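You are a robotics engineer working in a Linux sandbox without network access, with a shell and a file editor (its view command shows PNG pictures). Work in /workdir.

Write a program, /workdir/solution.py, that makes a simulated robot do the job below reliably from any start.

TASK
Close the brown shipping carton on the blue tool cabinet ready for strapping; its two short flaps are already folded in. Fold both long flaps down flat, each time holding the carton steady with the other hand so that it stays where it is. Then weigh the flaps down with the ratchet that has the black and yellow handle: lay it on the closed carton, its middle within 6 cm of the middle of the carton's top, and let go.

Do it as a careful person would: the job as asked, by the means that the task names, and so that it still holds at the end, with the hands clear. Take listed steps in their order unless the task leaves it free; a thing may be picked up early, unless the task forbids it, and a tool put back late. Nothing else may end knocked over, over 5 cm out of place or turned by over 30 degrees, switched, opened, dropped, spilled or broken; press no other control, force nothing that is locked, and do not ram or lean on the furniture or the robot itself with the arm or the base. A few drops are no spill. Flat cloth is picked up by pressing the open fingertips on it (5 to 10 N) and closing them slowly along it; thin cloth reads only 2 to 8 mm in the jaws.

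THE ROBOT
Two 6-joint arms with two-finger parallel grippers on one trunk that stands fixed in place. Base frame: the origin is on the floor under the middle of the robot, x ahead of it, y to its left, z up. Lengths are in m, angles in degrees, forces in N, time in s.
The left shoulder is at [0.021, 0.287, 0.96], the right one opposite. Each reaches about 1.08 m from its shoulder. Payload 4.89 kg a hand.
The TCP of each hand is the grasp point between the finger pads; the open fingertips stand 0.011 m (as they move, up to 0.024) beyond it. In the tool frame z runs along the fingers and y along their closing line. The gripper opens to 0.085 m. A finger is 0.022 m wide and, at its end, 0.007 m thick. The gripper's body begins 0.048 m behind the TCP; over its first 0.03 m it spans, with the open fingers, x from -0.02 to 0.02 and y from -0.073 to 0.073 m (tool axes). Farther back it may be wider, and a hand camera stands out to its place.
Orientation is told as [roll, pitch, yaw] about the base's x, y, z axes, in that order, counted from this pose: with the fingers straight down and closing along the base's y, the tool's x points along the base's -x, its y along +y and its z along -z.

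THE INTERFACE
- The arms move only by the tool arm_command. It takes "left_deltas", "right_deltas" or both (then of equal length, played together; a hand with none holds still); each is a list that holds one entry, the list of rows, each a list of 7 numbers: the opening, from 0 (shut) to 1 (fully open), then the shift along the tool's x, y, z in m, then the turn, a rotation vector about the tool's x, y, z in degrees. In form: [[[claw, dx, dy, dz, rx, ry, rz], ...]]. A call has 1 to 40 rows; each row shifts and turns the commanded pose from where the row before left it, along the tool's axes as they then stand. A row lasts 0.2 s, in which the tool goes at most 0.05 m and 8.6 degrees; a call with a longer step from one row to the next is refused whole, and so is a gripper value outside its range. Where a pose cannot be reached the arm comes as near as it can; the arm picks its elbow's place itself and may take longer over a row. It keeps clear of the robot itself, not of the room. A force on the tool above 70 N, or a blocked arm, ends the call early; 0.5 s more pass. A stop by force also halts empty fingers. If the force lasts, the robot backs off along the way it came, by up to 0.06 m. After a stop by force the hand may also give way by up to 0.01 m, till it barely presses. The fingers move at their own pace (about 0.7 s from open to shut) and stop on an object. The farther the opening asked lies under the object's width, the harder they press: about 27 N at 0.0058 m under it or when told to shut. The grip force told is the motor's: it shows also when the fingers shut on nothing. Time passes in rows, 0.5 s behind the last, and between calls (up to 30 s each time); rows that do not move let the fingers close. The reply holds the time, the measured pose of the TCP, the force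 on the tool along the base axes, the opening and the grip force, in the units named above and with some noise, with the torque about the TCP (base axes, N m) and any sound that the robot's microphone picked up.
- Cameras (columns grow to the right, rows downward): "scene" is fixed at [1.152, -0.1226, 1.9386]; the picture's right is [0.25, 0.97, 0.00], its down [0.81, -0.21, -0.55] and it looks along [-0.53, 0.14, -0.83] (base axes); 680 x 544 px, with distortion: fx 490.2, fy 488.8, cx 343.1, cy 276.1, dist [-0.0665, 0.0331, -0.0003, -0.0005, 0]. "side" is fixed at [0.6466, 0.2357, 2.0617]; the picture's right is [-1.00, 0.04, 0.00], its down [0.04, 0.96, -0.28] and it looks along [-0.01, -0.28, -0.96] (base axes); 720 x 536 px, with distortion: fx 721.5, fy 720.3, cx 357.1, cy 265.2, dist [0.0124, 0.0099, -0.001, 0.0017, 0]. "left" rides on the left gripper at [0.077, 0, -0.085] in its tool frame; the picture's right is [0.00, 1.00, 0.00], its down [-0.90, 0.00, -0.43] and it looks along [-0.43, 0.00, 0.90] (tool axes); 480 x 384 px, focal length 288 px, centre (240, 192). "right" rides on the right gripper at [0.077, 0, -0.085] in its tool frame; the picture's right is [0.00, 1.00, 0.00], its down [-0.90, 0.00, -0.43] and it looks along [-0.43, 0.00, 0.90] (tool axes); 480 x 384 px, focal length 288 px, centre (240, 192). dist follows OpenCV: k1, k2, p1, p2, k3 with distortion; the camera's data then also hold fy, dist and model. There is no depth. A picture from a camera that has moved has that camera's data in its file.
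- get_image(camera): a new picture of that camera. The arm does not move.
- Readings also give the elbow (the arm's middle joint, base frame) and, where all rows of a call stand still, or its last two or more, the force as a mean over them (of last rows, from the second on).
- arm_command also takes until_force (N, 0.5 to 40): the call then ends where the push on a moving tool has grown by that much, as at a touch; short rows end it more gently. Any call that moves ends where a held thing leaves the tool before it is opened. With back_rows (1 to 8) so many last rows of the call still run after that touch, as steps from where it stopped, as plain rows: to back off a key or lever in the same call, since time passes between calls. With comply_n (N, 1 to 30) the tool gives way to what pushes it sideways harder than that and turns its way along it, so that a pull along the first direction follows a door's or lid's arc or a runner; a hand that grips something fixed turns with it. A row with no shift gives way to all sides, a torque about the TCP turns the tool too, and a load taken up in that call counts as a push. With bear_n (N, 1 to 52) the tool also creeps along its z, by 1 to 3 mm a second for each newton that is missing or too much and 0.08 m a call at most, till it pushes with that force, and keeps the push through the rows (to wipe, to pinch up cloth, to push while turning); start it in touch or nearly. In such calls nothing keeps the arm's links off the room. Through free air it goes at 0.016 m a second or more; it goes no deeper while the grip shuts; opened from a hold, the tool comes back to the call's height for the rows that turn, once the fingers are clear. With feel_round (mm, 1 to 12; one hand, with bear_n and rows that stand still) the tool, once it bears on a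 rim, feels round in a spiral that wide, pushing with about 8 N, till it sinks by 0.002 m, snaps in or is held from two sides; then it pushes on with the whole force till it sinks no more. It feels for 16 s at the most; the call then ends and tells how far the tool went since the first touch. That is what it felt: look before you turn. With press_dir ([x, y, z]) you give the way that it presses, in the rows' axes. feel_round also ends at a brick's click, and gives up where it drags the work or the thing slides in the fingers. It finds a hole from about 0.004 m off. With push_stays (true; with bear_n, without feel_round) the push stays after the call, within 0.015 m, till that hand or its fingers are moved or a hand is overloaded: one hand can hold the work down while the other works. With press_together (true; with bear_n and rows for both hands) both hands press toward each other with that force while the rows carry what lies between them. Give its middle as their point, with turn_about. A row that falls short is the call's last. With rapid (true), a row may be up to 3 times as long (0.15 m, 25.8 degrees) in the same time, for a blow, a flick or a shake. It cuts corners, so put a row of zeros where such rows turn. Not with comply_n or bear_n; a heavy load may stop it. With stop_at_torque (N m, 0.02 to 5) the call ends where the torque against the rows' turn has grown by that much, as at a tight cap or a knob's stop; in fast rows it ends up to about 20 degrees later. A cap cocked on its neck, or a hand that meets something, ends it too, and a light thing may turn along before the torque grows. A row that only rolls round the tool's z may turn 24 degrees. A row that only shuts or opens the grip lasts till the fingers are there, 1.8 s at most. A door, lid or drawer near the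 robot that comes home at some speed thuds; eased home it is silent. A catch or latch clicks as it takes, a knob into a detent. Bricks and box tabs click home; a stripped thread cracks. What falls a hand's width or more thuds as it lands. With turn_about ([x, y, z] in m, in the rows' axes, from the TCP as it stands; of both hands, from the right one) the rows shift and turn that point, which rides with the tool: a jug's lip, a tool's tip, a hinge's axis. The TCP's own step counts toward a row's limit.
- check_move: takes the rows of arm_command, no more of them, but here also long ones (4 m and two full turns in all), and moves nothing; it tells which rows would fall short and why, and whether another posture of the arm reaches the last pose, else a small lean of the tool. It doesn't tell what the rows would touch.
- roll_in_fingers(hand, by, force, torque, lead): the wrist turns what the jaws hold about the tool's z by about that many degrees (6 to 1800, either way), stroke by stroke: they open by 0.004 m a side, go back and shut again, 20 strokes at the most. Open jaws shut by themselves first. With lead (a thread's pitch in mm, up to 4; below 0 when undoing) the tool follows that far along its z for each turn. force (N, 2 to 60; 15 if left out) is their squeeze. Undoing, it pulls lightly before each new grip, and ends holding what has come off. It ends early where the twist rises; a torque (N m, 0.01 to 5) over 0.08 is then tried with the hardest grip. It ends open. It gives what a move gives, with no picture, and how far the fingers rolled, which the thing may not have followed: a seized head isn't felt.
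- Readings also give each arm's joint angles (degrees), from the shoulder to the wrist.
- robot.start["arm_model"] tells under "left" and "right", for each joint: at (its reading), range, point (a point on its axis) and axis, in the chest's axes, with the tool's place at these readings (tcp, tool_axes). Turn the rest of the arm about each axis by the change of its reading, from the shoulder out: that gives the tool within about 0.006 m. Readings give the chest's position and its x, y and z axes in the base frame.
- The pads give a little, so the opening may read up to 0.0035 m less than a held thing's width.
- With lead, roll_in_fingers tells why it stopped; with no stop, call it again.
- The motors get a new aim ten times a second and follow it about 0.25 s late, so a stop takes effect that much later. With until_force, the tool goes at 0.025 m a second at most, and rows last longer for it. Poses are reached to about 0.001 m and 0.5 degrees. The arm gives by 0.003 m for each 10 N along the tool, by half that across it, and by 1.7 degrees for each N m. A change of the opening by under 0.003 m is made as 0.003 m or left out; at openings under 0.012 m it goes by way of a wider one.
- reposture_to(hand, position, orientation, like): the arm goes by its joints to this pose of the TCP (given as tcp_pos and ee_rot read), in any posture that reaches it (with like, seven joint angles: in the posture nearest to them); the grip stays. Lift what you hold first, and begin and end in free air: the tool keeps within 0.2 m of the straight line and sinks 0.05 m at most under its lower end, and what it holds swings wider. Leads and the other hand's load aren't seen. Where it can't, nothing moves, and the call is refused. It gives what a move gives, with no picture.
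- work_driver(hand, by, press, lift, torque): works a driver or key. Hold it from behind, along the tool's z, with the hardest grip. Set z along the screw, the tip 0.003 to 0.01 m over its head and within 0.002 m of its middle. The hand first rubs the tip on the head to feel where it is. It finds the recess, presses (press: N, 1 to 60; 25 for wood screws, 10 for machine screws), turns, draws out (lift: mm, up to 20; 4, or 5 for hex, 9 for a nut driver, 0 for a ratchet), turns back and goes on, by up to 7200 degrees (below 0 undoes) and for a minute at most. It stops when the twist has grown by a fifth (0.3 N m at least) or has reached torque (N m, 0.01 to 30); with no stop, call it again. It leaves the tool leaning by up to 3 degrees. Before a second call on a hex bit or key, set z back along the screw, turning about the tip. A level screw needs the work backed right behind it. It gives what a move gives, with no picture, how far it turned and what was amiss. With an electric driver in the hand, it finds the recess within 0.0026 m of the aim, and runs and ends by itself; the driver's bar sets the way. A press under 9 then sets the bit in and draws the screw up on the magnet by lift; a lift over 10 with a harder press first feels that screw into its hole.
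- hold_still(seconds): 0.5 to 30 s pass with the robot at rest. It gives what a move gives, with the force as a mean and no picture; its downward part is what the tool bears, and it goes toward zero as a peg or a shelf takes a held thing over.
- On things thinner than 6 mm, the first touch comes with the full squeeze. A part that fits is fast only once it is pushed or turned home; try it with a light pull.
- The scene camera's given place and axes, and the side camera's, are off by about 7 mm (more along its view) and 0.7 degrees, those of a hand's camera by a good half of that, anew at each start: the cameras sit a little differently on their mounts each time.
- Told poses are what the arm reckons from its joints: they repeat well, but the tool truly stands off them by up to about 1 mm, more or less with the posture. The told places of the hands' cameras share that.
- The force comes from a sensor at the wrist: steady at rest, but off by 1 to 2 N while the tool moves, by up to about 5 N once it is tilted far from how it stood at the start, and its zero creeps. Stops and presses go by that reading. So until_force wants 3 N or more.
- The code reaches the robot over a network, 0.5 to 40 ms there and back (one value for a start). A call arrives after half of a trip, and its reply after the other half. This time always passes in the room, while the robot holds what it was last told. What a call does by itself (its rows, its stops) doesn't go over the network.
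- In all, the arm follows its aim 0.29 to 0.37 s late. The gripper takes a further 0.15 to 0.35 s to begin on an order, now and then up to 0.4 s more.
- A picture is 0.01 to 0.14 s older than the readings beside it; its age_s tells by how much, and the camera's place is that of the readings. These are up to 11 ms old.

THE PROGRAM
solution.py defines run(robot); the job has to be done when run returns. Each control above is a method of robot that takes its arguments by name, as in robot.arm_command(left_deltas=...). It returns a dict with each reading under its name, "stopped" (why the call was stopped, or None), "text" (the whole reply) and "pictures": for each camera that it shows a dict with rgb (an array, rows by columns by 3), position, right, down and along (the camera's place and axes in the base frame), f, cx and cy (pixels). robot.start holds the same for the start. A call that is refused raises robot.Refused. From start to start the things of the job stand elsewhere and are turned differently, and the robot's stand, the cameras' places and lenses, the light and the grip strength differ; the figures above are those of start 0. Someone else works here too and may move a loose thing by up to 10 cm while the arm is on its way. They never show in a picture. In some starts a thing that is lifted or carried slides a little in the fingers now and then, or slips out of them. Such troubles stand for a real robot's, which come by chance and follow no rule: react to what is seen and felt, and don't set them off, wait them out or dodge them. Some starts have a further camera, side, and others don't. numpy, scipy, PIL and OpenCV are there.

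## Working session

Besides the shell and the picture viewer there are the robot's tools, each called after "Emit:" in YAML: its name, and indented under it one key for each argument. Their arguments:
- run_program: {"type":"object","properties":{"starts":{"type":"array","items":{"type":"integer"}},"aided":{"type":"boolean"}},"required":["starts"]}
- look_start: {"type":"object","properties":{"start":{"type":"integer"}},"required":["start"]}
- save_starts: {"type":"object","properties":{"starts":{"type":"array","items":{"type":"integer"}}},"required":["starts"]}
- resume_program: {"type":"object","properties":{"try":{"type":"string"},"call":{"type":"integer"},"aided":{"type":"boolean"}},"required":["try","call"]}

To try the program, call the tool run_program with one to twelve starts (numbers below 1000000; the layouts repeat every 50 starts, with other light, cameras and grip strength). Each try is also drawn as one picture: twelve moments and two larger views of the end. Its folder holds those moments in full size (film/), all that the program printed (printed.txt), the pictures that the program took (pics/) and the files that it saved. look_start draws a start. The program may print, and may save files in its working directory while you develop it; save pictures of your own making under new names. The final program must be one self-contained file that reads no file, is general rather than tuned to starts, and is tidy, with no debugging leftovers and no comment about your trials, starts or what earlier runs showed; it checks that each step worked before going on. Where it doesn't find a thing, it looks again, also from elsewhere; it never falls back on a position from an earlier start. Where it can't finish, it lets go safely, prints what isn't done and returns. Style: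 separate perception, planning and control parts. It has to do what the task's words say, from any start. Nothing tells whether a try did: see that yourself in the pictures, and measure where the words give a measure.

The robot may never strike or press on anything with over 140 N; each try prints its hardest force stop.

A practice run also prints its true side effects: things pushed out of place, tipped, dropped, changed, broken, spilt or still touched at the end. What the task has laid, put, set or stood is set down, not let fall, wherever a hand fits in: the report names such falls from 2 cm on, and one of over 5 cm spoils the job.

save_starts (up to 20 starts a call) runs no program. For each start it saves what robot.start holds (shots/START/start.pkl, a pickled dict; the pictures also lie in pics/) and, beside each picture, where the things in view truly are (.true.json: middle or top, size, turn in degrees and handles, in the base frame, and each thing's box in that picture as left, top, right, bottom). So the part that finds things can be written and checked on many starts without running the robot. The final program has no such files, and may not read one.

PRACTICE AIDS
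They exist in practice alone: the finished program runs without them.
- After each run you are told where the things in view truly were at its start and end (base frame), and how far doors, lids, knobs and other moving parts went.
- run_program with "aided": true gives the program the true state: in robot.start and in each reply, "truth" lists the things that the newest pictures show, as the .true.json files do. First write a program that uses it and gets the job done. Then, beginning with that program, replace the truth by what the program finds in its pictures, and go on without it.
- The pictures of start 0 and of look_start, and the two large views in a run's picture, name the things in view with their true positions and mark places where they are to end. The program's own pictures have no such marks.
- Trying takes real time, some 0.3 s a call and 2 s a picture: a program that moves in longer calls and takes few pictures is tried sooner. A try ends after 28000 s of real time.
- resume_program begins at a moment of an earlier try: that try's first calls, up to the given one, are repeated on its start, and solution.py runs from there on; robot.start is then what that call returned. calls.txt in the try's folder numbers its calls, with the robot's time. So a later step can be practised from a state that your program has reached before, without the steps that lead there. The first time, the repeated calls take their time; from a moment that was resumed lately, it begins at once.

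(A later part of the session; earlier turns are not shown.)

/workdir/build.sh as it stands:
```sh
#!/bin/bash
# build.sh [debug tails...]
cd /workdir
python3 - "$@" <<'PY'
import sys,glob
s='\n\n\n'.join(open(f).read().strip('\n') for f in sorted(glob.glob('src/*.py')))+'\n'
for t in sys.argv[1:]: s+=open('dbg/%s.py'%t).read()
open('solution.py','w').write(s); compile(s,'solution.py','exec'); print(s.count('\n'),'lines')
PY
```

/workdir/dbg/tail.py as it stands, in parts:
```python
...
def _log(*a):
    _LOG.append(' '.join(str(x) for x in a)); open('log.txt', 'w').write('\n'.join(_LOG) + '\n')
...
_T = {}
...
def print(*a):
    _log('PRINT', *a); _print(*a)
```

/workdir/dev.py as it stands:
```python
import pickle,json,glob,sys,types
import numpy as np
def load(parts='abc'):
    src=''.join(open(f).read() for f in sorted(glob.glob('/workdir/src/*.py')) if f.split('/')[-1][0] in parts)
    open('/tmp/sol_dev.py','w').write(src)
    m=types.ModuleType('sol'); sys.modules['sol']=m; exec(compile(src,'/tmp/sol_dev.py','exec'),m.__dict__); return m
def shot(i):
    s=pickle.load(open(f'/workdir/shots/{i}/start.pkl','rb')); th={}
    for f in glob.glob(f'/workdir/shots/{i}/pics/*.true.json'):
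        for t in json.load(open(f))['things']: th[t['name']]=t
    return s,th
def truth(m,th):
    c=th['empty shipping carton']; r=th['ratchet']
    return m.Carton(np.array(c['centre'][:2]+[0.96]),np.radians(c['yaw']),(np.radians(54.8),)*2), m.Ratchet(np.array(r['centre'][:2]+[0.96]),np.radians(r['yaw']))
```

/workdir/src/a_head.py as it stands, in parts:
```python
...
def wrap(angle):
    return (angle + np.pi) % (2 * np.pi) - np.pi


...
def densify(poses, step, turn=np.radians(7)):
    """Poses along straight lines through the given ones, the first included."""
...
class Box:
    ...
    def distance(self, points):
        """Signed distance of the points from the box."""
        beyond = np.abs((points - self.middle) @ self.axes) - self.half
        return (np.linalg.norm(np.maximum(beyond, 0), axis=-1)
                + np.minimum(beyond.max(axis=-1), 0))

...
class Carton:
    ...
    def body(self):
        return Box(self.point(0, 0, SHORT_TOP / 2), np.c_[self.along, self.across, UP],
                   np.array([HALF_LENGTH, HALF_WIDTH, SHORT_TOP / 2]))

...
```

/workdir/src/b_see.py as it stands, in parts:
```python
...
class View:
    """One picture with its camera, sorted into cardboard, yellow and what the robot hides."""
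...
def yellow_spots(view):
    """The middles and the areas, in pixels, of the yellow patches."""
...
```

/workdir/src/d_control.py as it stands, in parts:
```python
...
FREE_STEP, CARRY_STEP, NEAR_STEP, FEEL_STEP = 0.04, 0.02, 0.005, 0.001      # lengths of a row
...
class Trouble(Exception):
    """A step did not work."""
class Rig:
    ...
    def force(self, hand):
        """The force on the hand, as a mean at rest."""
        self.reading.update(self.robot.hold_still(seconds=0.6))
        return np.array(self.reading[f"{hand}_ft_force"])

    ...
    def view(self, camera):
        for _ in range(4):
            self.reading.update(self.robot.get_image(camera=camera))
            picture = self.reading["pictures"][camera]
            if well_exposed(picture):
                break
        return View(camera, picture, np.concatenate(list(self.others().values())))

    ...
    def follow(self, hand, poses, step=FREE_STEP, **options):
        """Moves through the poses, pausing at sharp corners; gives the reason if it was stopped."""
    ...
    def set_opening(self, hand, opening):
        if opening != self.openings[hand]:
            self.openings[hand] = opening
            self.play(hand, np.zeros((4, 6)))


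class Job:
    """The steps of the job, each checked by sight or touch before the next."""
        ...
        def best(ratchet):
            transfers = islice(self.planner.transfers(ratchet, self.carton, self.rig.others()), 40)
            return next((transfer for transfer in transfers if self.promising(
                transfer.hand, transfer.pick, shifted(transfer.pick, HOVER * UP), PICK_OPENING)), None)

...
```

View /workdir/runs/011_start10/film.png

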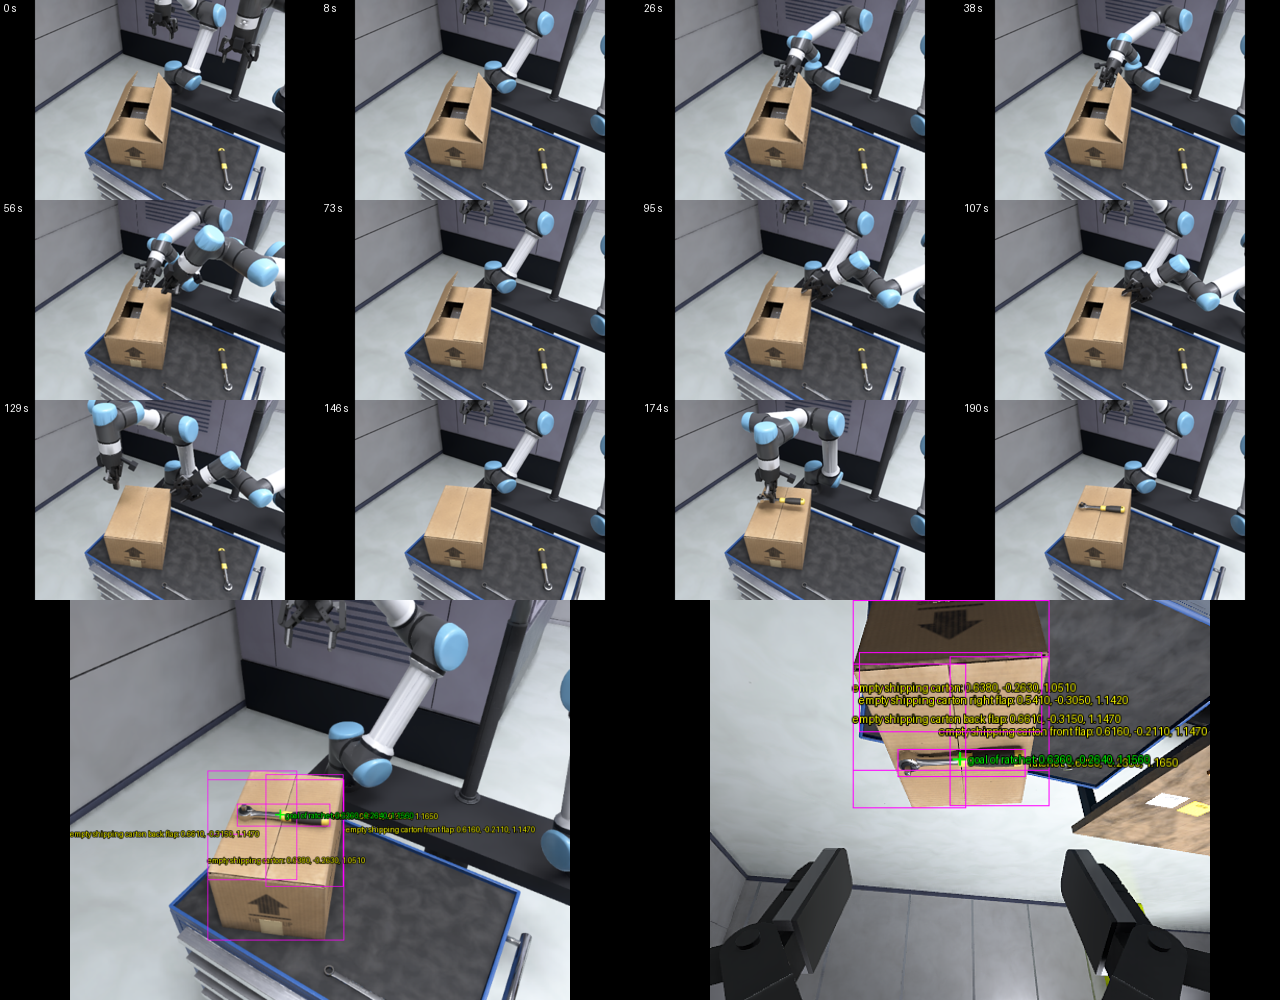

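```bash
cd /workdir && cat > dbg/drop.py <<'EOF'

_DROPS = [0.05, 0.025, 0.008, -0.015]
_lay = Job.lay
def _drop_lay(self, transfer):
    if not _DROPS: return _lay(self, transfer)
    d = _DROPS.pop(0); hand = transfer.hand
    way = densify(transfer.way[1:], 0.003)
    pts = np.c_[way[:, :2], np.full(len(way), self.carton.foot[2] + 0.09)]
    k = int(np.argmax(self.carton.body().distance(pts) < d))
    self.rig.follow(hand, list(transfer.way[:2]) + list(way[:k + 1:6]) + [way[k]], CARRY_STEP)
    self.rig.set_opening(hand, 0.04); self.rig.force(hand)
    self.ways_out[hand] = (0.0, way[k])
    self.rig.view('side'); r = _T.get('ratchet', {})
    _log('PRINT drop', d, 'wall %.3f' % self.carton.body().distance(np.r_[r['centre'][:2], 1.05]), 'rel yaw %.0f' % np.degrees(wrap(np.radians(r['yaw']) - self.carton.yaw)), r.get('tilt'), r.get('foot_top_z'))
    raise Trouble("test drop")
Job.lay = _drop_lay
EOF
./build.sh tail drop
```

```text
1345 lines
```

Emit:
run_program:
  starts: [9,11,13,15]
  aided: true

```text
start 9: the program ran to its end; ended at 532 s after 249 calls; force stops 0; side effects: ratchet was dropped, not set down; ratchet was let fall 19 cm into its place; picture: runs/012_start9/film.png
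truly, at the start (base frame, m): empty shipping carton middle [0.605, -0.219, 1.051], turned -86.0 degrees; empty shipping carton front flap middle [0.525, -0.224, 1.192], turned to -35.2 degrees (shut -90.0, open 60.0); empty shipping carton back flap middle [0.685, -0.214, 1.192], turned to -35.2 degrees (shut -90.0, open 60.0); ratchet middle [0.545, 0.095, 0.976], turned -69.0 degrees; empty shipping carton left flap middle [0.598, -0.113, 1.142], turned to -90.0 degrees (shut -90.0, open 60.0); empty shipping carton right flap middle [0.612, -0.325, 1.142], turned to -90.0 degrees (shut -90.0, open 60.0); aluminium block middle [0.609, -0.279, 1.016], turned -176.0 degrees; aluminium block middle [0.601, -0.159, 1.016], turned -176.0 degrees
truly, at the end (base frame, m): empty shipping carton middle [0.605, -0.222, 1.051], turned -86.0 degrees; empty shipping carton front flap middle [0.549, -0.226, 1.147], turned to -90.0 degrees (shut -90.0, open 60.0); empty shipping carton back flap middle [0.662, -0.218, 1.147], turned to -90.0 degrees (shut -90.0, open 60.0); ratchet middle [0.635, -0.025, 0.975], turned -170.0 degrees; empty shipping carton right flap middle [0.613, -0.328, 1.142], turned to -90.0 degrees (shut -90.0, open 60.0); empty shipping carton left flap middle [0.598, -0.116, 1.142], turned to -90.0 degrees (shut -90.0, open 60.0)
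truly, parts that move: empty shipping carton front flap turns from -90 (shut) to 60 (open) degrees: -35.2 at the start, -90 to -35.2 on the way, -90 at the end; empty shipping carton back flap turns from -90 (shut) to 60 (open) degrees: -35.2 at the start, -90 to -35.2 on the way, -90 at the end; empty shipping carton left flap turns from -90 (shut) to 60 (open) degrees: -90 at the start, -90 to -90 on the way, -90 at the end; empty shipping carton right flap turns from -90 (shut) to 60 (open) degrees: -90 at the start, -90 to -90 on the way, -90 at the end; top tool cabinet drawer slides from 0 (shut) to 375 (open) mm: 0 at the start, 0 to 0 on the way, 0 at the end; second tool cabinet drawer slides from 0 (shut) to 375 (open) mm: 0 at the start, 0 to 0 on the way, 0 at the end
Setback: test drop.
Setback: test drop.
Setback: the ratchet had to be drawn to where it can be taken.
Setback: the ratchet had to be drawn to where it can be taken.
Setback: the ratchet had to be drawn to where it can be taken.
Setback: test drop.
Setback: the ratchet is out of reach.
Setback: the ratchet is out of reach.
Setback: the ratchet is out of reach.
Setback: the ratchet is out of reach.
Setback: the ratchet is out of reach.
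Setback: the ratchet is out of reach.
Setback: the ratchet is out of reach.
Setback: the ratchet is out of reach.
Setback: the ratchet is out of reach.
Setback: the ratchet is out of reach.
Not done: the flaps are down, but the ratchet has not been laid in the middle of the top.

start 11: the program ran to its end; ended at 474 s after 296 calls; force stops 0; side effects: none; picture: runs/012_start11/film.png
truly, at the start (base frame, m): empty shipping carton middle [0.605, -0.188, 1.051], turned 2.0 degrees; empty shipping carton front flap middle [0.608, -0.268, 1.192], turned to -35.2 degrees (shut -90.0, open 60.0); empty shipping carton back flap middle [0.602, -0.108, 1.192], turned to -35.2 degrees (shut -90.0, open 60.0); ratchet middle [0.569, 0.173, 0.976], turned -52.0 degrees; empty shipping carton left flap middle [0.499, -0.192, 1.142], turned to -90.0 degrees (shut -90.0, open 60.0); aluminium block middle [0.545, -0.19, 1.016], turned -88.0 degrees; empty shipping carton right flap middle [0.711, -0.183, 1.142], turned to -90.0 degrees (shut -90.0, open 60.0)
truly, at the end (base frame, m): empty shipping carton middle [0.606, -0.189, 1.051], turned 3.0 degrees; empty shipping carton front flap middle [0.609, -0.246, 1.147], turned to -90.0 degrees (shut -90.0, open 60.0); empty shipping carton back flap middle [0.603, -0.133, 1.147], turned to -90.0 degrees (shut -90.0, open 60.0); ratchet middle [0.604, -0.191, 1.165], turned 92.0 degrees; empty shipping carton left flap middle [0.5, -0.194, 1.142], turned to -90.0 degrees (shut -90.0, open 60.0)
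truly, parts that move: empty shipping carton front flap turns from -90 (shut) to 60 (open) degrees: -35.2 at the start, -90 to -35.2 on the way, -90 at the end; empty shipping carton back flap turns from -90 (shut) to 60 (open) degrees: -35.2 at the start, -90 to -35.2 on the way, -90 at the end; empty shipping carton left flap turns from -90 (shut) to 60 (open) degrees: -90 at the start, -90 to -90 on the way, -90 at the end; empty shipping carton right flap turns from -90 (shut) to 60 (open) degrees: -90 at the start, -90 to -90 on the way, -90 at the end; top tool cabinet drawer slides from 0 (shut) to 375 (open) mm: 0 at the start, 0 to 0 on the way, 0 at the end; second tool cabinet drawer slides from 0 (shut) to 375 (open) mm: 0 at the start, 0 to 0 on the way, 0 at the end; third tool cabinet drawer slides from 0 (shut) to 375 (open) mm: 0 at the start, 0 to 0 on the way, 0 at the end
Setback: test drop.
Setback: test drop.
Setback: the ratchet has been moved.
Setback: the ratchet had to be drawn to where it can be taken.
Setback: the ratchet has been moved.
Setback: test drop.
Setback: test drop.
Setback: the ratchet slipped out of the fingers.
Done: the carton is closed and the ratchet lies on it.

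start 13: the program ran to its end; ended at 509 s after 277 calls; force stops 0; side effects: none; picture: runs/012_start13/film.png
truly, at the start (base frame, m): empty shipping carton middle [0.654, -0.166, 1.051], turned 89.0 degrees; empty shipping carton front flap middle [0.734, -0.167, 1.192], turned to -35.2 degrees (shut -90.0, open 60.0); empty shipping carton back flap middle [0.574, -0.165, 1.192], turned to -35.2 degrees (shut -90.0, open 60.0); ratchet middle [0.668, 0.136, 0.976], turned 117.0 degrees; empty shipping carton right flap middle [0.656, -0.06, 1.142], turned to -90.0 degrees (shut -90.0, open 60.0); empty shipping carton left flap middle [0.652, -0.272, 1.142], turned to -90.0 degrees (shut -90.0, open 60.0)
truly, at the end (base frame, m): empty shipping carton middle [0.655, -0.167, 1.051], turned 89.0 degrees; empty shipping carton front flap middle [0.712, -0.169, 1.147], turned to -90.0 degrees (shut -90.0, open 60.0); empty shipping carton back flap middle [0.599, -0.166, 1.147], turned to -90.0 degrees (shut -90.0, open 60.0); ratchet middle [0.651, -0.17, 1.165], turned 159.0 degrees; empty shipping carton left flap middle [0.653, -0.273, 1.142], turned to -90.0 degrees (shut -90.0, open 60.0)
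truly, parts that move: empty shipping carton front flap turns from -90 (shut) to 60 (open) degrees: -35.2 at the start, -90 to -35.2 on the way, -90 at the end; empty shipping carton back flap turns from -90 (shut) to 60 (open) degrees: -35.2 at the start, -90 to -35.2 on the way, -90 at the end; empty shipping carton right flap turns from -90 (shut) to 60 (open) degrees: -90 at the start, -90 to -90 on the way, -90 at the end; empty shipping carton left flap turns from -90 (shut) to 60 (open) degrees: -90 at the start, -90 to -90 on the way, -90 at the end; top tool cabinet drawer slides from 0 (shut) to 375 (open) mm: 0 at the start, 0 to 0 on the way, 0 at the end; second tool cabinet drawer slides from 0 (shut) to 375 (open) mm: 0 at the start, 0 to 0 on the way, 0 at the end; third tool cabinet drawer slides from 0 (shut) to 375 (open) mm: 0 at the start, 0 to 0 on the way, 0 at the end
Setback: test drop.
Setback: the ratchet has been moved.
Setback: test drop.
Setback: the ratchet has been moved.
Setback: the ratchet has been moved.
Setback: the ratchet has been moved.
Setback: test drop.
Setback: the ratchet has been moved.
Setback: the ratchet has been moved.
Setback: test drop.
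Setback: the ratchet has been moved.
Done: the carton is closed and the ratchet lies on it.

start 15: the program ran to its end; ended at 368 s after 201 calls; force stops 0; side effects: none; picture: runs/012_start15/film.png
truly, at the start (base frame, m): empty shipping carton middle [0.623, -0.153, 1.051], turned 90.0 degrees; empty shipping carton front flap middle [0.703, -0.154, 1.192], turned to -35.2 degrees (shut -90.0, open 60.0); empty shipping carton back flap middle [0.543, -0.152, 1.192], turned to -35.2 degrees (shut -90.0, open 60.0); ratchet middle [0.601, 0.186, 0.976], turned 43.0 degrees; empty shipping carton right flap middle [0.624, -0.047, 1.142], turned to -90.0 degrees (shut -90.0, open 60.0); empty shipping carton left flap middle [0.622, -0.259, 1.142], turned to -90.0 degrees (shut -90.0, open 60.0); aluminium block middle [0.623, -0.093, 1.016], turned 0.0 degrees
truly, at the end (base frame, m): empty shipping carton middle [0.624, -0.154, 1.051], turned 89.0 degrees; empty shipping carton front flap middle [0.681, -0.155, 1.147], turned to -90.0 degrees (shut -90.0, open 60.0); empty shipping carton back flap middle [0.568, -0.154, 1.147], turned to -90.0 degrees (shut -90.0, open 60.0); ratchet middle [0.621, -0.16, 1.165], turned 179.0 degrees; empty shipping carton left flap middle [0.623, -0.26, 1.142], turned to -90.0 degrees (shut -90.0, open 60.0)
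truly, parts that move: empty shipping carton front flap turns from -90 (shut) to 60 (open) degrees: -35.2 at the start, -90 to -35.2 on the way, -90 at the end; empty shipping carton back flap turns from -90 (shut) to 60 (open) degrees: -35.2 at the start, -90 to -35.2 on the way, -90 at the end; empty shipping carton right flap turns from -90 (shut) to 60 (open) degrees: -90 at the start, -90 to -90 on the way, -90 at the end; empty shipping carton left flap turns from -90 (shut) to 60 (open) degrees: -90 at the start, -90 to -90 on the way, -90 at the end; top tool cabinet drawer slides from 0 (shut) to 375 (open) mm: 0 at the start, 0 to 0 on the way, 0 at the end; spray bottle trigger turns from 0 (shut) to 20 (open) degrees: -0 at the start, -0 to -0 on the way, -0 at the end
Setback: test drop.
Setback: test drop.
Setback: test drop.
Setback: the ratchet has been moved.
Setback: test drop.
Done: the carton is closed and the ratchet lies on it.
```

```bash
cd /workdir && python3 - <<'EOF'
import re
for s in (9,11,13,15):
    L=open('runs/012_start%d/log.txt'%s).read().split('\n'); print('==',s); n=0
    for k,l in enumerate(L):
        if l.startswith('PRINT') and 'test drop' not in l:
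            n+='reach' in l
            if n<2: print(l[6:].replace('Setback: ','   *'))
        elif l.startswith('  collar'): print('     ',re.sub(r'\s+',' ',l), re.sub(r'\s+',' ',L[k-1])[:90] if 'None' in l or abs(max([float(x) for x in re.findall(r'-?\d+\.\d*',l)],key=abs))>8 else '')
        elif l.startswith('  ratchet') and 'play' in L[k-1] and n<2: print('     ',re.sub(r'\s+',' ',l))
        elif '[12.0]' in l: print('     ',re.sub(r'\s+',' ',L[k-1])[:150]);print('     ',re.sub(r'\s+',' ',l)[:150])
EOF
```

```text
== 9
       ratchet right (array([546.7, 94.1, 960. ]), '-70') err [ 1.5 1.3 -0.5]
       collar [-0.2 -0.9 0. ] 
       collar [ 0.2 -1.6 0. ] 
drop 0.05 wall 0.124 rel yaw 174 91 [0.957, 0.994]
       ratchet right (array([535.9, 63.5, 960. ]), '-94') err [ 1.6 -4.1 -2.1]
       collar [-1.1 -2.5 0. ] 
       collar [-1.5 -4.6 0. ] 
drop 0.025 wall 0.093 rel yaw 24 0 [0.96, 0.992]
       ratchet left (array([465.4, 30.8, 960. ]), '118') err [3.3 2.3 0.3]
       [254] play left 34 [3.5] [417.6 41.4 993.8] [-0.3 0.3 28.2] w 0.0 F [-0.2, 0.1, 0.6] o [-0.1, 0.1, -0.1] 0.1 stopped in row 33 (left hand): the force
       [257] play left 10 [12.0] [452. 60.2 993.8] [-0.3 0.3 28.2] w 0.0 F [-2.3, -0.3, 1.0] o [-0.4, -0.3, -0.4] 0.0 
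   *the ratchet had to be drawn to where it can be taken.
       ratchet left (array([477.3, 36.1, 960. ]), '110') err [3.2 2.7 0.1]
       [304] play left 33 [3.5] [431.5 52.9 987.3] [ 0.2 0.3 20.3] w 0.0 F [-0.1, -0.2, 0.5] o [-0.6, 0.1, 0.0] 0.0 
       [308] play left 16 [12.0] [496.8 77.5 986.9] [ 0.2 0.4 20.3] w 0.0 F [-1.5, -1.0, 0.4] o [-0.3, 0.2, 0.2] 0.0 
   *the ratchet had to be drawn to where it can be taken.
       ratchet left (array([510.3, 43.2, 960. ]), '86') err [1.9 3.8 0.1]
       [353] play left 33 [3.5] [550.1 73. 987. ] [ 0.2 0.3 -3.8] w 0.0 F [-0.2, 0.0, 0.6] o [0.1, 0.0, 0.3] 0.1 
       [356] play left 9 [12.0] [510.4 76.1 987.4] [ 0.2 0.3 -3.8] w 0.0 F [1.0, -0.2, 0.6] o [-0.1, -0.4, 0.3] 0.1 
   *the ratchet had to be drawn to where it can be taken.
       ratchet right (array([478.2, 49.4, 960. ]), '70') err [ 1.9 1.6 -0.3]
       collar [-0.1 -0.1 0. ] 
       collar [1. 1.1 0. ] 
drop 0.008 wall 0.028 rel yaw 96 91 [0.957, 0.994]
       ratchet left (array([631.1, -28.4, 960. ]), '-169') err [4.5 2.7 0.9]
   *the ratchet is out of reach.
       ratchet left (array([631. , -28.5, 960. ]), '-169') err [4.5 2.7 0.8]
== 11
       ratchet right (array([564.1, 167.8, 959.6]), '-50') err [ 1.1 -7.1 2.1]
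       collar [-1. 0.6 0. ] 
       collar [-0.8 -0. 0. ] 
drop 0.05 wall 0.116 rel yaw -53 91 [0.957, 0.994]
       ratchet right (array([597.3, 40.4, 959.6]), '-48') err [1.3 0.6 1.8]
       collar [ 0.4 -0.9 0. ] 
       collar [ 0.8 -2. 0. ] 
drop 0.025 wall 0.099 rel yaw 121 91 [0.957, 0.994]
       ratchet left (array([545. , 18.4, 959.6]), '125') err [0.1 4.8 0.6]
       collar [ 1.6 -6.9 0. ] 
       collar [ 6.6 -11.8 0. ]  [239] play right 9 [6.0] [527.1 44.5 985.3] [ -0.1 -0.1 -55.6] w 42.1 F [0.0, 0.6, 0.4] o
   *the ratchet has been moved.
       ratchet left (array([545.2, 18.4, 959.6]), '125') err [-0. 4.6 0.9]
       [284] play left 33 [3.5] [495.6 25. 985.1] [ 0.1 -0.1 -145.2] w 0.0 F [-0.3, -0.1, 0.0] o [-0.8, 0.8, -0.4] 0.0 
       [287] play left 10 [12.0] [528.1 47.3 985.3] [ 0.1 -0.1 -145.2] w 0.0 F [-1.2, -1.3, 0.0] o [-0.8, 0.9, -0.2] 0.1 
   *the ratchet had to be drawn to where it can be taken.
       ratchet right (array([559.9, 27.3, 959.6]), '118') err [-0.5 4.9 1. ]
       collar [ 3. -6.1 0. ] 
       collar [ 4.8 -11. 0. ]  [311] play right 10 [6.0] [544.7 55.5 984.4] [ -0.1 0.4 -61.8] w 42.1 F [-0.4, 1.0, 0.6] 
   *the ratchet has been moved.
       ratchet right (array([560.2, 27.2, 959.6]), '118') err [-0.8 4.7 1.1]
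       collar [-7. 0.9 0. ] 
       collar [-9.6 1.1 0. ]  [338] play right 9 [6.0] [545.3 55.2 984.1] [ 0.1 0. 118.4] w 42.1 F [0.4, 0.4, 0.4] o [2
drop 0.008 wall 0.182 rel yaw -66 0 [0.96, 0.992]
       ratchet right (array([530.2, 102.8, 959.6]), '-58') err [ 0.7 -1.3 4.7]
       collar [-5.6 -2.3 0. ] 
       collar [-5.4 -2.9 0. ] 
drop -0.015 wall 0.174 rel yaw 86 177 [0.95, 0.994]
       ratchet right (array([567.4, 99.1, 959.6]), '95') err [1. 9.7 6.3]
       collar [5.1 1.5 0. ] 
       collar [-1.2 3.7 0. ] 
   *the ratchet slipped out of the fingers.
       ratchet right (array([533.2, 89. , 959.6]), '106') err [0.5 8.8 5.5]
       collar [3.3 2.2 0. ] 
       collar [-2. 1.8 0. ] 
Done: the carton is closed and the ratchet lies on it.
== 13
       ratchet right (array([669. , 133. , 959.9]), '117') err [-3.1 0.5 0. ]
       collar [-2.1 -0.8 0. ] 
       collar [-1.7 -1.1 0. ] 
drop 0.05 wall 0.143 rel yaw 117 127 [0.948, 0.997]
       ratchet left (array([693.3, 130. , 959.9]), '-152') err [-3.5 7.2 1.7]
       collar [15.6 5.7 0. ]  [194] play left 9 [6.0] [ 656.8 111.2 1027.7] [ 11. -21. 27.8] w 42.6 F [0.6, -0.6, 0.5] 
   *the ratchet has been moved.
       ratchet left (array([693.2, 129.8, 959.9]), '-152') err [-3.3 7.4 1.5]
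       collar [-6.1 0.4 0. ] 
       collar [-5.7 0.6 0. ] 
drop 0.025 wall 0.079 rel yaw 81 91 [0.957, 0.994]
       ratchet left (array([694.1, 64.6, 959.9]), '171') err [-4.1 5.7 1. ]
       collar [23.5 -8.9 0. ]  [264] play left 10 [6.0] [ 649. 72. 1028.] [ -5.5 -35.8 -9. ] w 42.2 F [1.4, -0.7, 1.0] o
   *the ratchet has been moved.
       ratchet left (array([693.9, 64.6, 959.9]), '171') err [-4. 5.8 1.1]
       collar [13.3 -7.9 0. ]  [288] play left 10 [6.0] [ 654.4 70.6 1026.3] [ -3.6 -23.9 -8.9] w 42.2 F [0.4, -1.0, 0.7
   *the ratchet has been moved.
       ratchet left (array([693.7, 64.5, 959.9]), '171') err [-3.8 5.9 1. ]
       collar [15.5 -7. 0. ]  [311] play left 10 [6.0] [ 652.6 78.3 1033.5] [-18.4 -21.2 -5.8] w 42.6 F [0.7, -0.7, 0.9
   *the ratchet has been moved.
       ratchet right (array([697.7, 64.8, 959.9]), '170') err [-7.7 4.9 0.4]
       collar [ 3.9 -3.7 0. ] 
       collar [ 2.8 -4.9 0. ] 
drop 0.008 wall 0.104 rel yaw 97 91 [0.957, 0.994]
       ratchet left (array([753.1, 87.3, 959.9]), '-173') err [-6.3 8.4 1.2]
       collar [13.3 0.2 0. ]  [367] play left 10 [6.0] [ 712.7 82. 1027.1] [ 3. -23.9 7. ] w 42.2 F [0.5, -1.0, 0.8] o 
   *the ratchet has been moved.
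       ratchet left (array([752.9, 87.1, 959.9]), '-173') err [-6. 8.6 1.3]
       collar [24. 1.4 0. ]  [390] play left 10 [6.0] [ 708. 82.2 1027.3] [ 4.9 -35.6 7.3] w 42.6 F [1.2, -0.4, 0.9] o
   *the ratchet has been moved.
       ratchet left (array([753. , 86.9, 959.9]), '-173') err [-6.1 8.8 1.2]
       collar [-7.9 2.3 0. ] 
       collar [-7.9 1.8 0. ] 
drop -0.015 wall 0.153 rel yaw 43 0 [0.96, 0.993]
       ratchet left (array([755.5, 141.8, 959.9]), '132') err [-5.3 -2.6 -0.2]
       collar [ 3.3 -12.4 0. ]  [457] play left 10 [6.0] [ 725.6 175.6 1027.6] [-27. -23.8 -48.4] w 42.6 F [1.7, -0.4, 0.
   *the ratchet has been moved.
       ratchet left (array([755.6, 141.6, 959.9]), '132') err [-5.6 -2.6 -0. ]
       collar [ 1.5 -10.6 0. ]  [480] play left 10 [6.0] [ 728.6 172. 1027.4] [-17.5 -16. -48.3] w 42.2 F [0.9, -0.1, 0.6
       collar [-1.9 -6.6 0. ] 
Done: the carton is closed and the ratchet lies on it.
== 15
       ratchet left (array([600.2, 186.2, 960.1]), '42') err [-0.5 0.7 -0.5]
       collar [4.3 4.6 0. ] 
       collar [4.6 5.1 0. ] 
drop 0.05 wall 0.070 rel yaw -68 126 [0.948, 0.997]
       ratchet left (array([519.5, 73.9, 960.1]), '21') err [ 1.5 -2.8 -0.5]
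       collar [-2.6 -1.1 0. ] 
       collar [-3.2 -0.9 0. ] 
drop 0.025 wall 0.122 rel yaw 40 0 [0.96, 0.992]
       ratchet right (array([482.4, 122.1, 960.1]), '131') err [-1.2 3.1 0.9]
       collar [ 3.4 -1.2 0. ] 
       collar [ 5.6 -3.4 0. ] 
drop 0.008 wall 0.120 rel yaw 135 177 [0.95, 0.994]
       ratchet left (array([617.8, 126.2, 960.1]), '-134') err [-1.4 -0.3 0.7]
       collar [-8.7 -6.7 0. ]  [273] play left 10 [6.0] [ 604.4 112.7 1027.5] [ -25.9 24.8 -134.4] w 42.3 F [0.4, -0.2, 
       collar [-20.1 -17.9 0. ]  [275] play left 10 [6.0] [604.9 112.1 987.7] [ -25.8 25.4 -134.2] w 42.3 F [0.1, -0.4, 1.
   *the ratchet has been moved.
       ratchet left (array([617.6, 126.1, 960.1]), '-134') err [-1.3 -0.4 0.7]
       collar [-5.6 -3.2 0. ] 
       collar [-9.1 -6.8 0. ]  [302] play left 10 [6.0] [601.5 109.8 987.1] [ -16.9 16.6 -134.6] w 42.3 F [-0.2, -0.2, 0
drop -0.015 wall 0.136 rel yaw -6 0 [0.96, 0.992]
       ratchet left (array([625.1, 140.7, 960.1]), '85') err [-0.4 0.8 0.7]
       collar [-1.3 1.6 0. ] 
       collar [-0.6 10.1 0. ]  [341] play left 10 [6.0] [628.8 180.9 987.4] [-23.7 2.2 -95.4] w 42.3 F [0.0, 0.0, 1.2] o
Done: the carton is closed and the ratchet lies on it.
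```

```bash
cd /workdir && cat > pv.py <<'EOF'
# pv.py run time... : montage of the hand pictures taken at these robot times
import sys,glob,json,cv2,numpy as np
out=[]
for a in sys.argv[2:]:
    run,cam,t=a.split(':'); best=None
    for f in sorted(glob.glob('runs/%s/pics/*_%s.json'%(run,cam))):
        j=json.load(open(f)); tt=j.get('time_s')
        if tt is None:
            tt=json.load(open(f.replace('.json','.true.json')))['time_s']
        if best is None or abs(tt-float(t))<best[0]: best=(abs(tt-float(t)),f)
    im=cv2.resize(cv2.imread(best[1].replace('.json','.png')),(480,384)); cv2.putText(im,a+' '+best[1][-14:-5],(4,14),0,0.45,(0,0,255),1); out.append(im)
while len(out)%3: out.append(out[0]*0)
cv2.imwrite('v/%s.png'%sys.argv[1],np.vstack([np.hstack(out[k:k+3]) for k in range(0,len(out),3)]))
EOF
ls runs/012_start13/pics | head -12; cat runs/012_start13/pics/010_*.json | head -c 600; grep -n -B8 -A1 "slipped" runs/012_start11/log.txt | cut -c1-200;  grep -B1 "\-6.2 \-5" runs/011_start10/log.txt | cut -c1-150
```

```text
000_left.json
000_left.png
000_right.json
000_right.png
000_scene.json
000_scene.png
000_side.json
000_side.png
001_scene.json
001_scene.png
002_right.json
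002_right.png
{"position": [0.3218, 0.4239, 1.459], "right": [0.8683, 0.496, 0.0028], "down": [0.1344, -0.2407, 0.9612], "along": [0.4775, -0.8343, -0.2757], "f": 288.2, "cx": 240.0, "cy": 192.0, "age_s": 0.096}208-    [403] play right 4  [ 598.4   25.8 1134.6] [ 14.7   8.8 -59.8] w 42.4 F [-0.6, 0.9, -0.4] o [2.7, 0.1, 3.1] 0.1 
209-    [409] play right 26  [ 565.4  131.6 1064.8] [ 0.1 -0.1 95.1] w 42.4 F [-0.1, 0.6, 0.2] o [2.8, 0.3, 3.1] 0.0 
210-    [412] play right 9 [6.0] [ 564.6  129.7 1025.3] [-0.4  0.1 95.5] w 42.4 F [-0.4, 0.9, 0.5] o [2.7, -0.1, 3.4] 0.0 
211-  collar [5.1 1.5 0. ]
212-    [414] play right 10 [6.0] [565.  132.2 984.9] [ 0.1 -0.1 95. ] w 42.4 F [0.1, 1.1, 0.2] o [2.7, -0.2, 3.3] 0.0 
213-  collar [-1.2  3.7  0. ]
214-    [416] play right 4  [565.  132.3 985.2] [ 0.1 -0.1 94.9] w 16.1 F [-0.8, 1.2, 2.7] o [2.5, 0.3, 3.1] 0.0 
215-    [418] play right 39  [ 564.   130.4 1068. ] [ 0.1  0.  95.6] w 0.0 F [0.0, 1.0, -0.1] o [2.9, 0.1, 3.3] 0.0 stopped in row 6 (right hand): the held thing left the tool; the comma
216:PRINT Setback: the ratchet slipped out of the fingers.
217-    [420] play right 9  [ 564.8  131.6 1218.3] [ 0.1  0.  95.6] w 0.0 F [0.0, 0.3, -0.5] o [2.6, 0.5, 3.2] 0.1 
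    [152] play right 18  [ 604.4   74.6 1136.1] [ 14.7   8.2 -59.9] w 84.8 F [-0.8, 0.2, 1.2] o [-1.1, -0.1, -0.7] 0.1 
  ratchet right (array([607.2, 126.1, 960.1]), '23') err [-0.9 -6.2 -5. ]grep: warning: stray \ before -
```

```bash
cd /workdir && cat > pv.py <<'EOF'
# pv.py name run:indices... : montage of the low hand pictures of a run (numbered in order)
import sys,glob,json,cv2,numpy as np
def low(run):
    return [f for f in sorted(glob.glob('runs/%s/pics/*.json'%run)) if '.true' not in f and f[-9:-5] in ('left','ight') and json.load(open(f))['position'][2]<1.36]
if __name__=='__main__':
    out=[]
    for a in sys.argv[2:]:
        run,ks=a.split(':'); F=low(run)
        if not ks: print([(k,round(json.load(open(f))['position'][2],2)) for k,f in enumerate(F)]); continue
        for k in map(int,ks.split(',')):
            im=cv2.imread(F[k].replace('.json','.png')); cv2.putText(im,'%s %d'%(run,k),(4,14),0,0.45,(0,0,255),1); out.append(im)
    while len(out)%3: out.append(out[0]*0)
    if out: cv2.imwrite('v/%s.png'%sys.argv[1],np.vstack([np.hstack(out[k:k+3]) for k in range(0,len(out),3)]))
EOF
python3 pv.py x 012_start13: 012_start11: 012_start15: 011_start10:
```

```text
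[(0, 1.22), (1, 1.18), (2, 1.24), (3, 1.2), (4, 1.2), (5, 1.13), (6, 1.09), (7, 1.24), (8, 1.07), (9, 1.24), (10, 1.14), (11, 1.1), (12, 1.24), (13, 1.05), (14, 1.24), (15, 1.07), (16, 1.24), (17, 1.08), (18, 1.2), (19, 1.09), (20, 1.05), (21, 1.23), (22, 1.07), (23, 1.23), (24, 1.05), (25, 1.23), (26, 1.14), (27, 1.1), (28, 1.23), (29, 1.05), (30, 1.23), (31, 1.07), (32, 1.03), (33, 1.27)]
[(0, 1.22), (1, 1.18), (2, 1.24), (3, 1.2), (4, 1.24), (5, 1.11), (6, 1.07), (7, 1.24), (8, 1.11), (9, 1.07), (10, 1.24), (11, 1.11), (12, 1.07), (13, 1.24), (14, 1.23), (15, 1.11), (16, 1.07), (17, 1.23), (18, 1.11), (19, 1.07), (20, 1.24), (21, 1.11), (22, 1.07), (23, 1.24), (24, 1.11), (25, 1.07), (26, 1.24), (27, 1.11), (28, 1.07), (29, 1.3), (30, 1.3), (31, 1.3), (32, 1.3)]
[(0, 1.22), (1, 1.18), (2, 1.24), (3, 1.2), (4, 1.24), (5, 1.05), (6, 1.01), (7, 1.24), (8, 1.14), (9, 1.1), (10, 1.23), (11, 1.11), (12, 1.07), (13, 1.24), (14, 1.05), (15, 1.01), (16, 1.24), (17, 1.07), (18, 1.03), (19, 1.24), (20, 1.07), (21, 1.03), (22, 1.27)]
[(0, 1.21), (1, 1.18), (2, 1.24), (3, 1.2), (4, 1.24), (5, 1.11), (6, 1.07), (7, 1.3)]
```

```bash
cd /workdir && python3 pv.py x 012_start13:8,13,24 012_start11:12,23,25 012_start15:15,21 011_start10:4
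```

```text
(no output)
```

View /workdir/v/x.png

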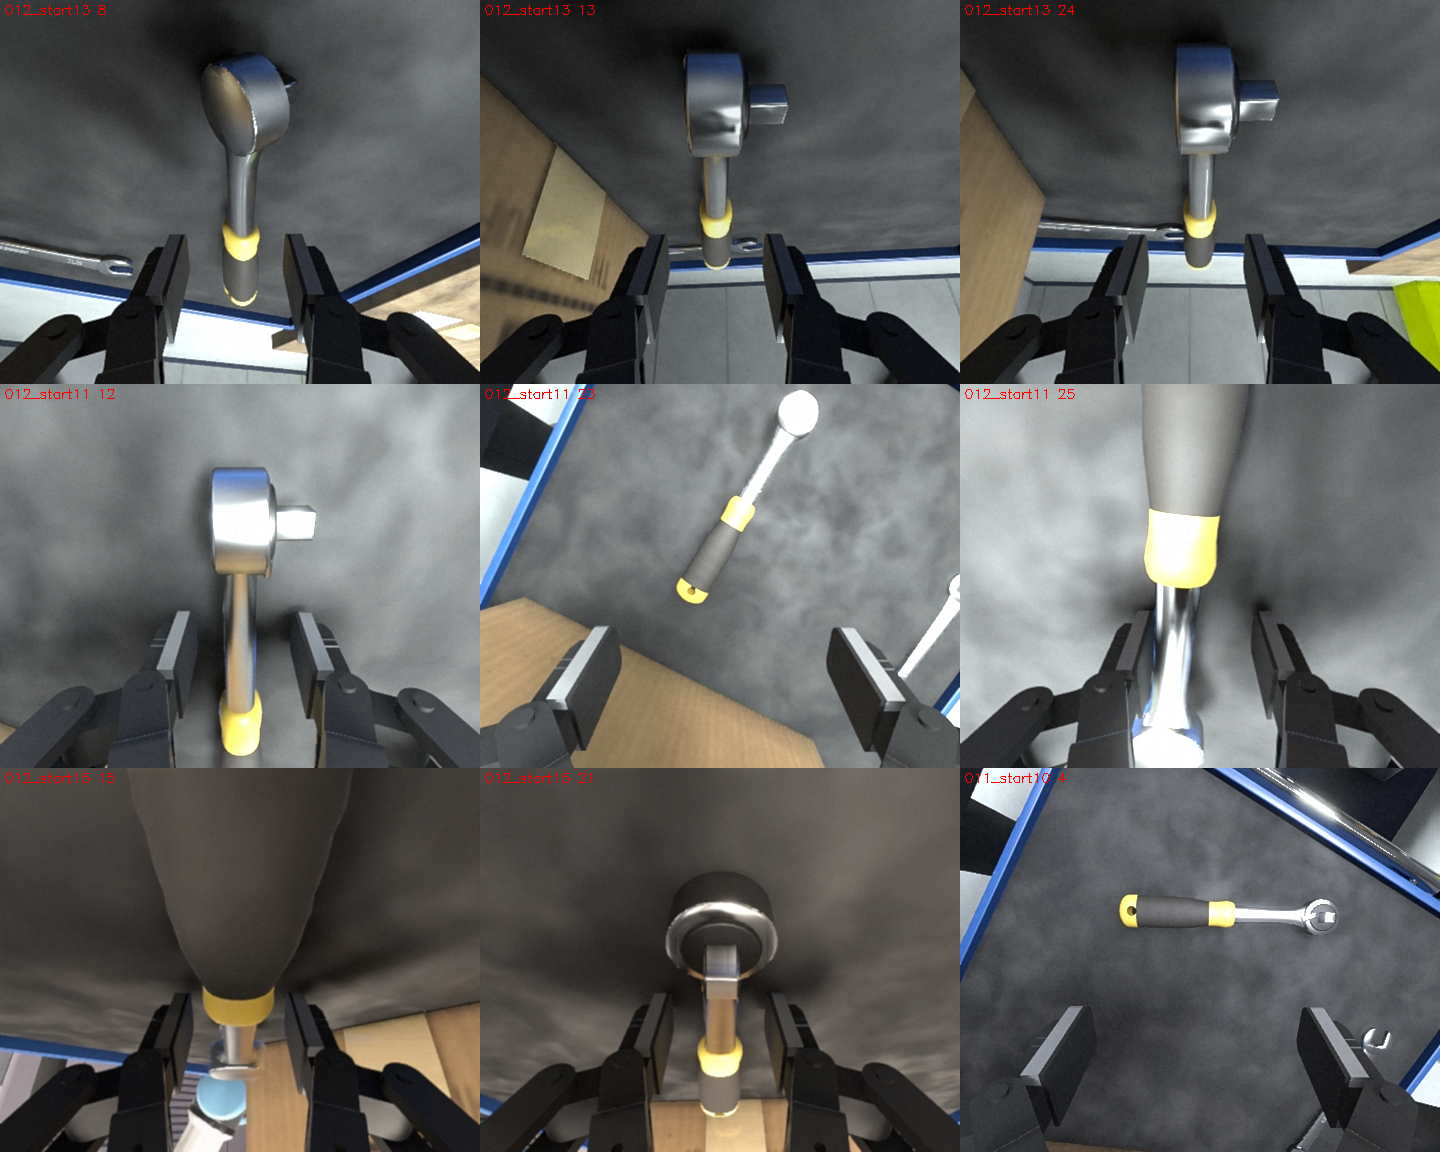

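```bash
cd /workdir && cat > t_yel.py <<'EOF'
import dev,pv,json,cv2,sys,numpy as np
m=dev.load('ab'); out=[]
for run,k in (('012_start11',23),('012_start11',26),('012_start11',4),('012_start11',20),('011_start10',4),('012_start13',7),('012_start11',25),('012_start9',7)):
    f=pv.low(run)[k]; p=json.load(open(f)); p['rgb']=cv2.imread(f.replace('.json','.png'))[...,::-1]
    v=m.View('left',p,np.zeros((0,4))); im=p['rgb'][...,::-1].copy()
    mid,ar=m.yellow_spots(v); c=mid[:2].mean(0).astype(int); x0,y0=np.clip(c-70,0,[340,244])
    im=cv2.resize(im[y0:y0+140,x0:x0+140],None,fx=2.5,fy=2.5); ms=cv2.resize(v.yellow.astype(np.uint8)[y0:y0+140,x0:x0+140],None,fx=2.5,fy=2.5,interpolation=0)
    cv2.drawContours(im,cv2.findContours(ms,cv2.RETR_LIST,1)[0],-1,(255,0,0),1)
    for q in mid[:3]: cv2.circle(im,tuple(((q-[x0,y0]+0.5)*2.5).astype(int).tolist()),2,(0,0,255),-1)
    out.append(im)
    if k==23: y,x=int(mid[0][1]),int(mid[0][0]); print(p['rgb'][y,x-10:x+24:2].tolist())
cv2.imwrite('v/x.png',np.vstack([np.hstack(out[:4]),np.hstack(out[4:])]))
EOF
python3 t_yel.py
```

```text
[[255, 253, 139], [255, 254, 129], [255, 255, 142], [255, 255, 138], [245, 228, 104], [220, 188, 72], [218, 187, 76], [186, 159, 57], [243, 228, 121], [255, 255, 161], [255, 254, 160], [255, 255, 161], [255, 255, 170], [189, 181, 112], [139, 132, 91], [90, 89, 82], [92, 94, 96]]
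```

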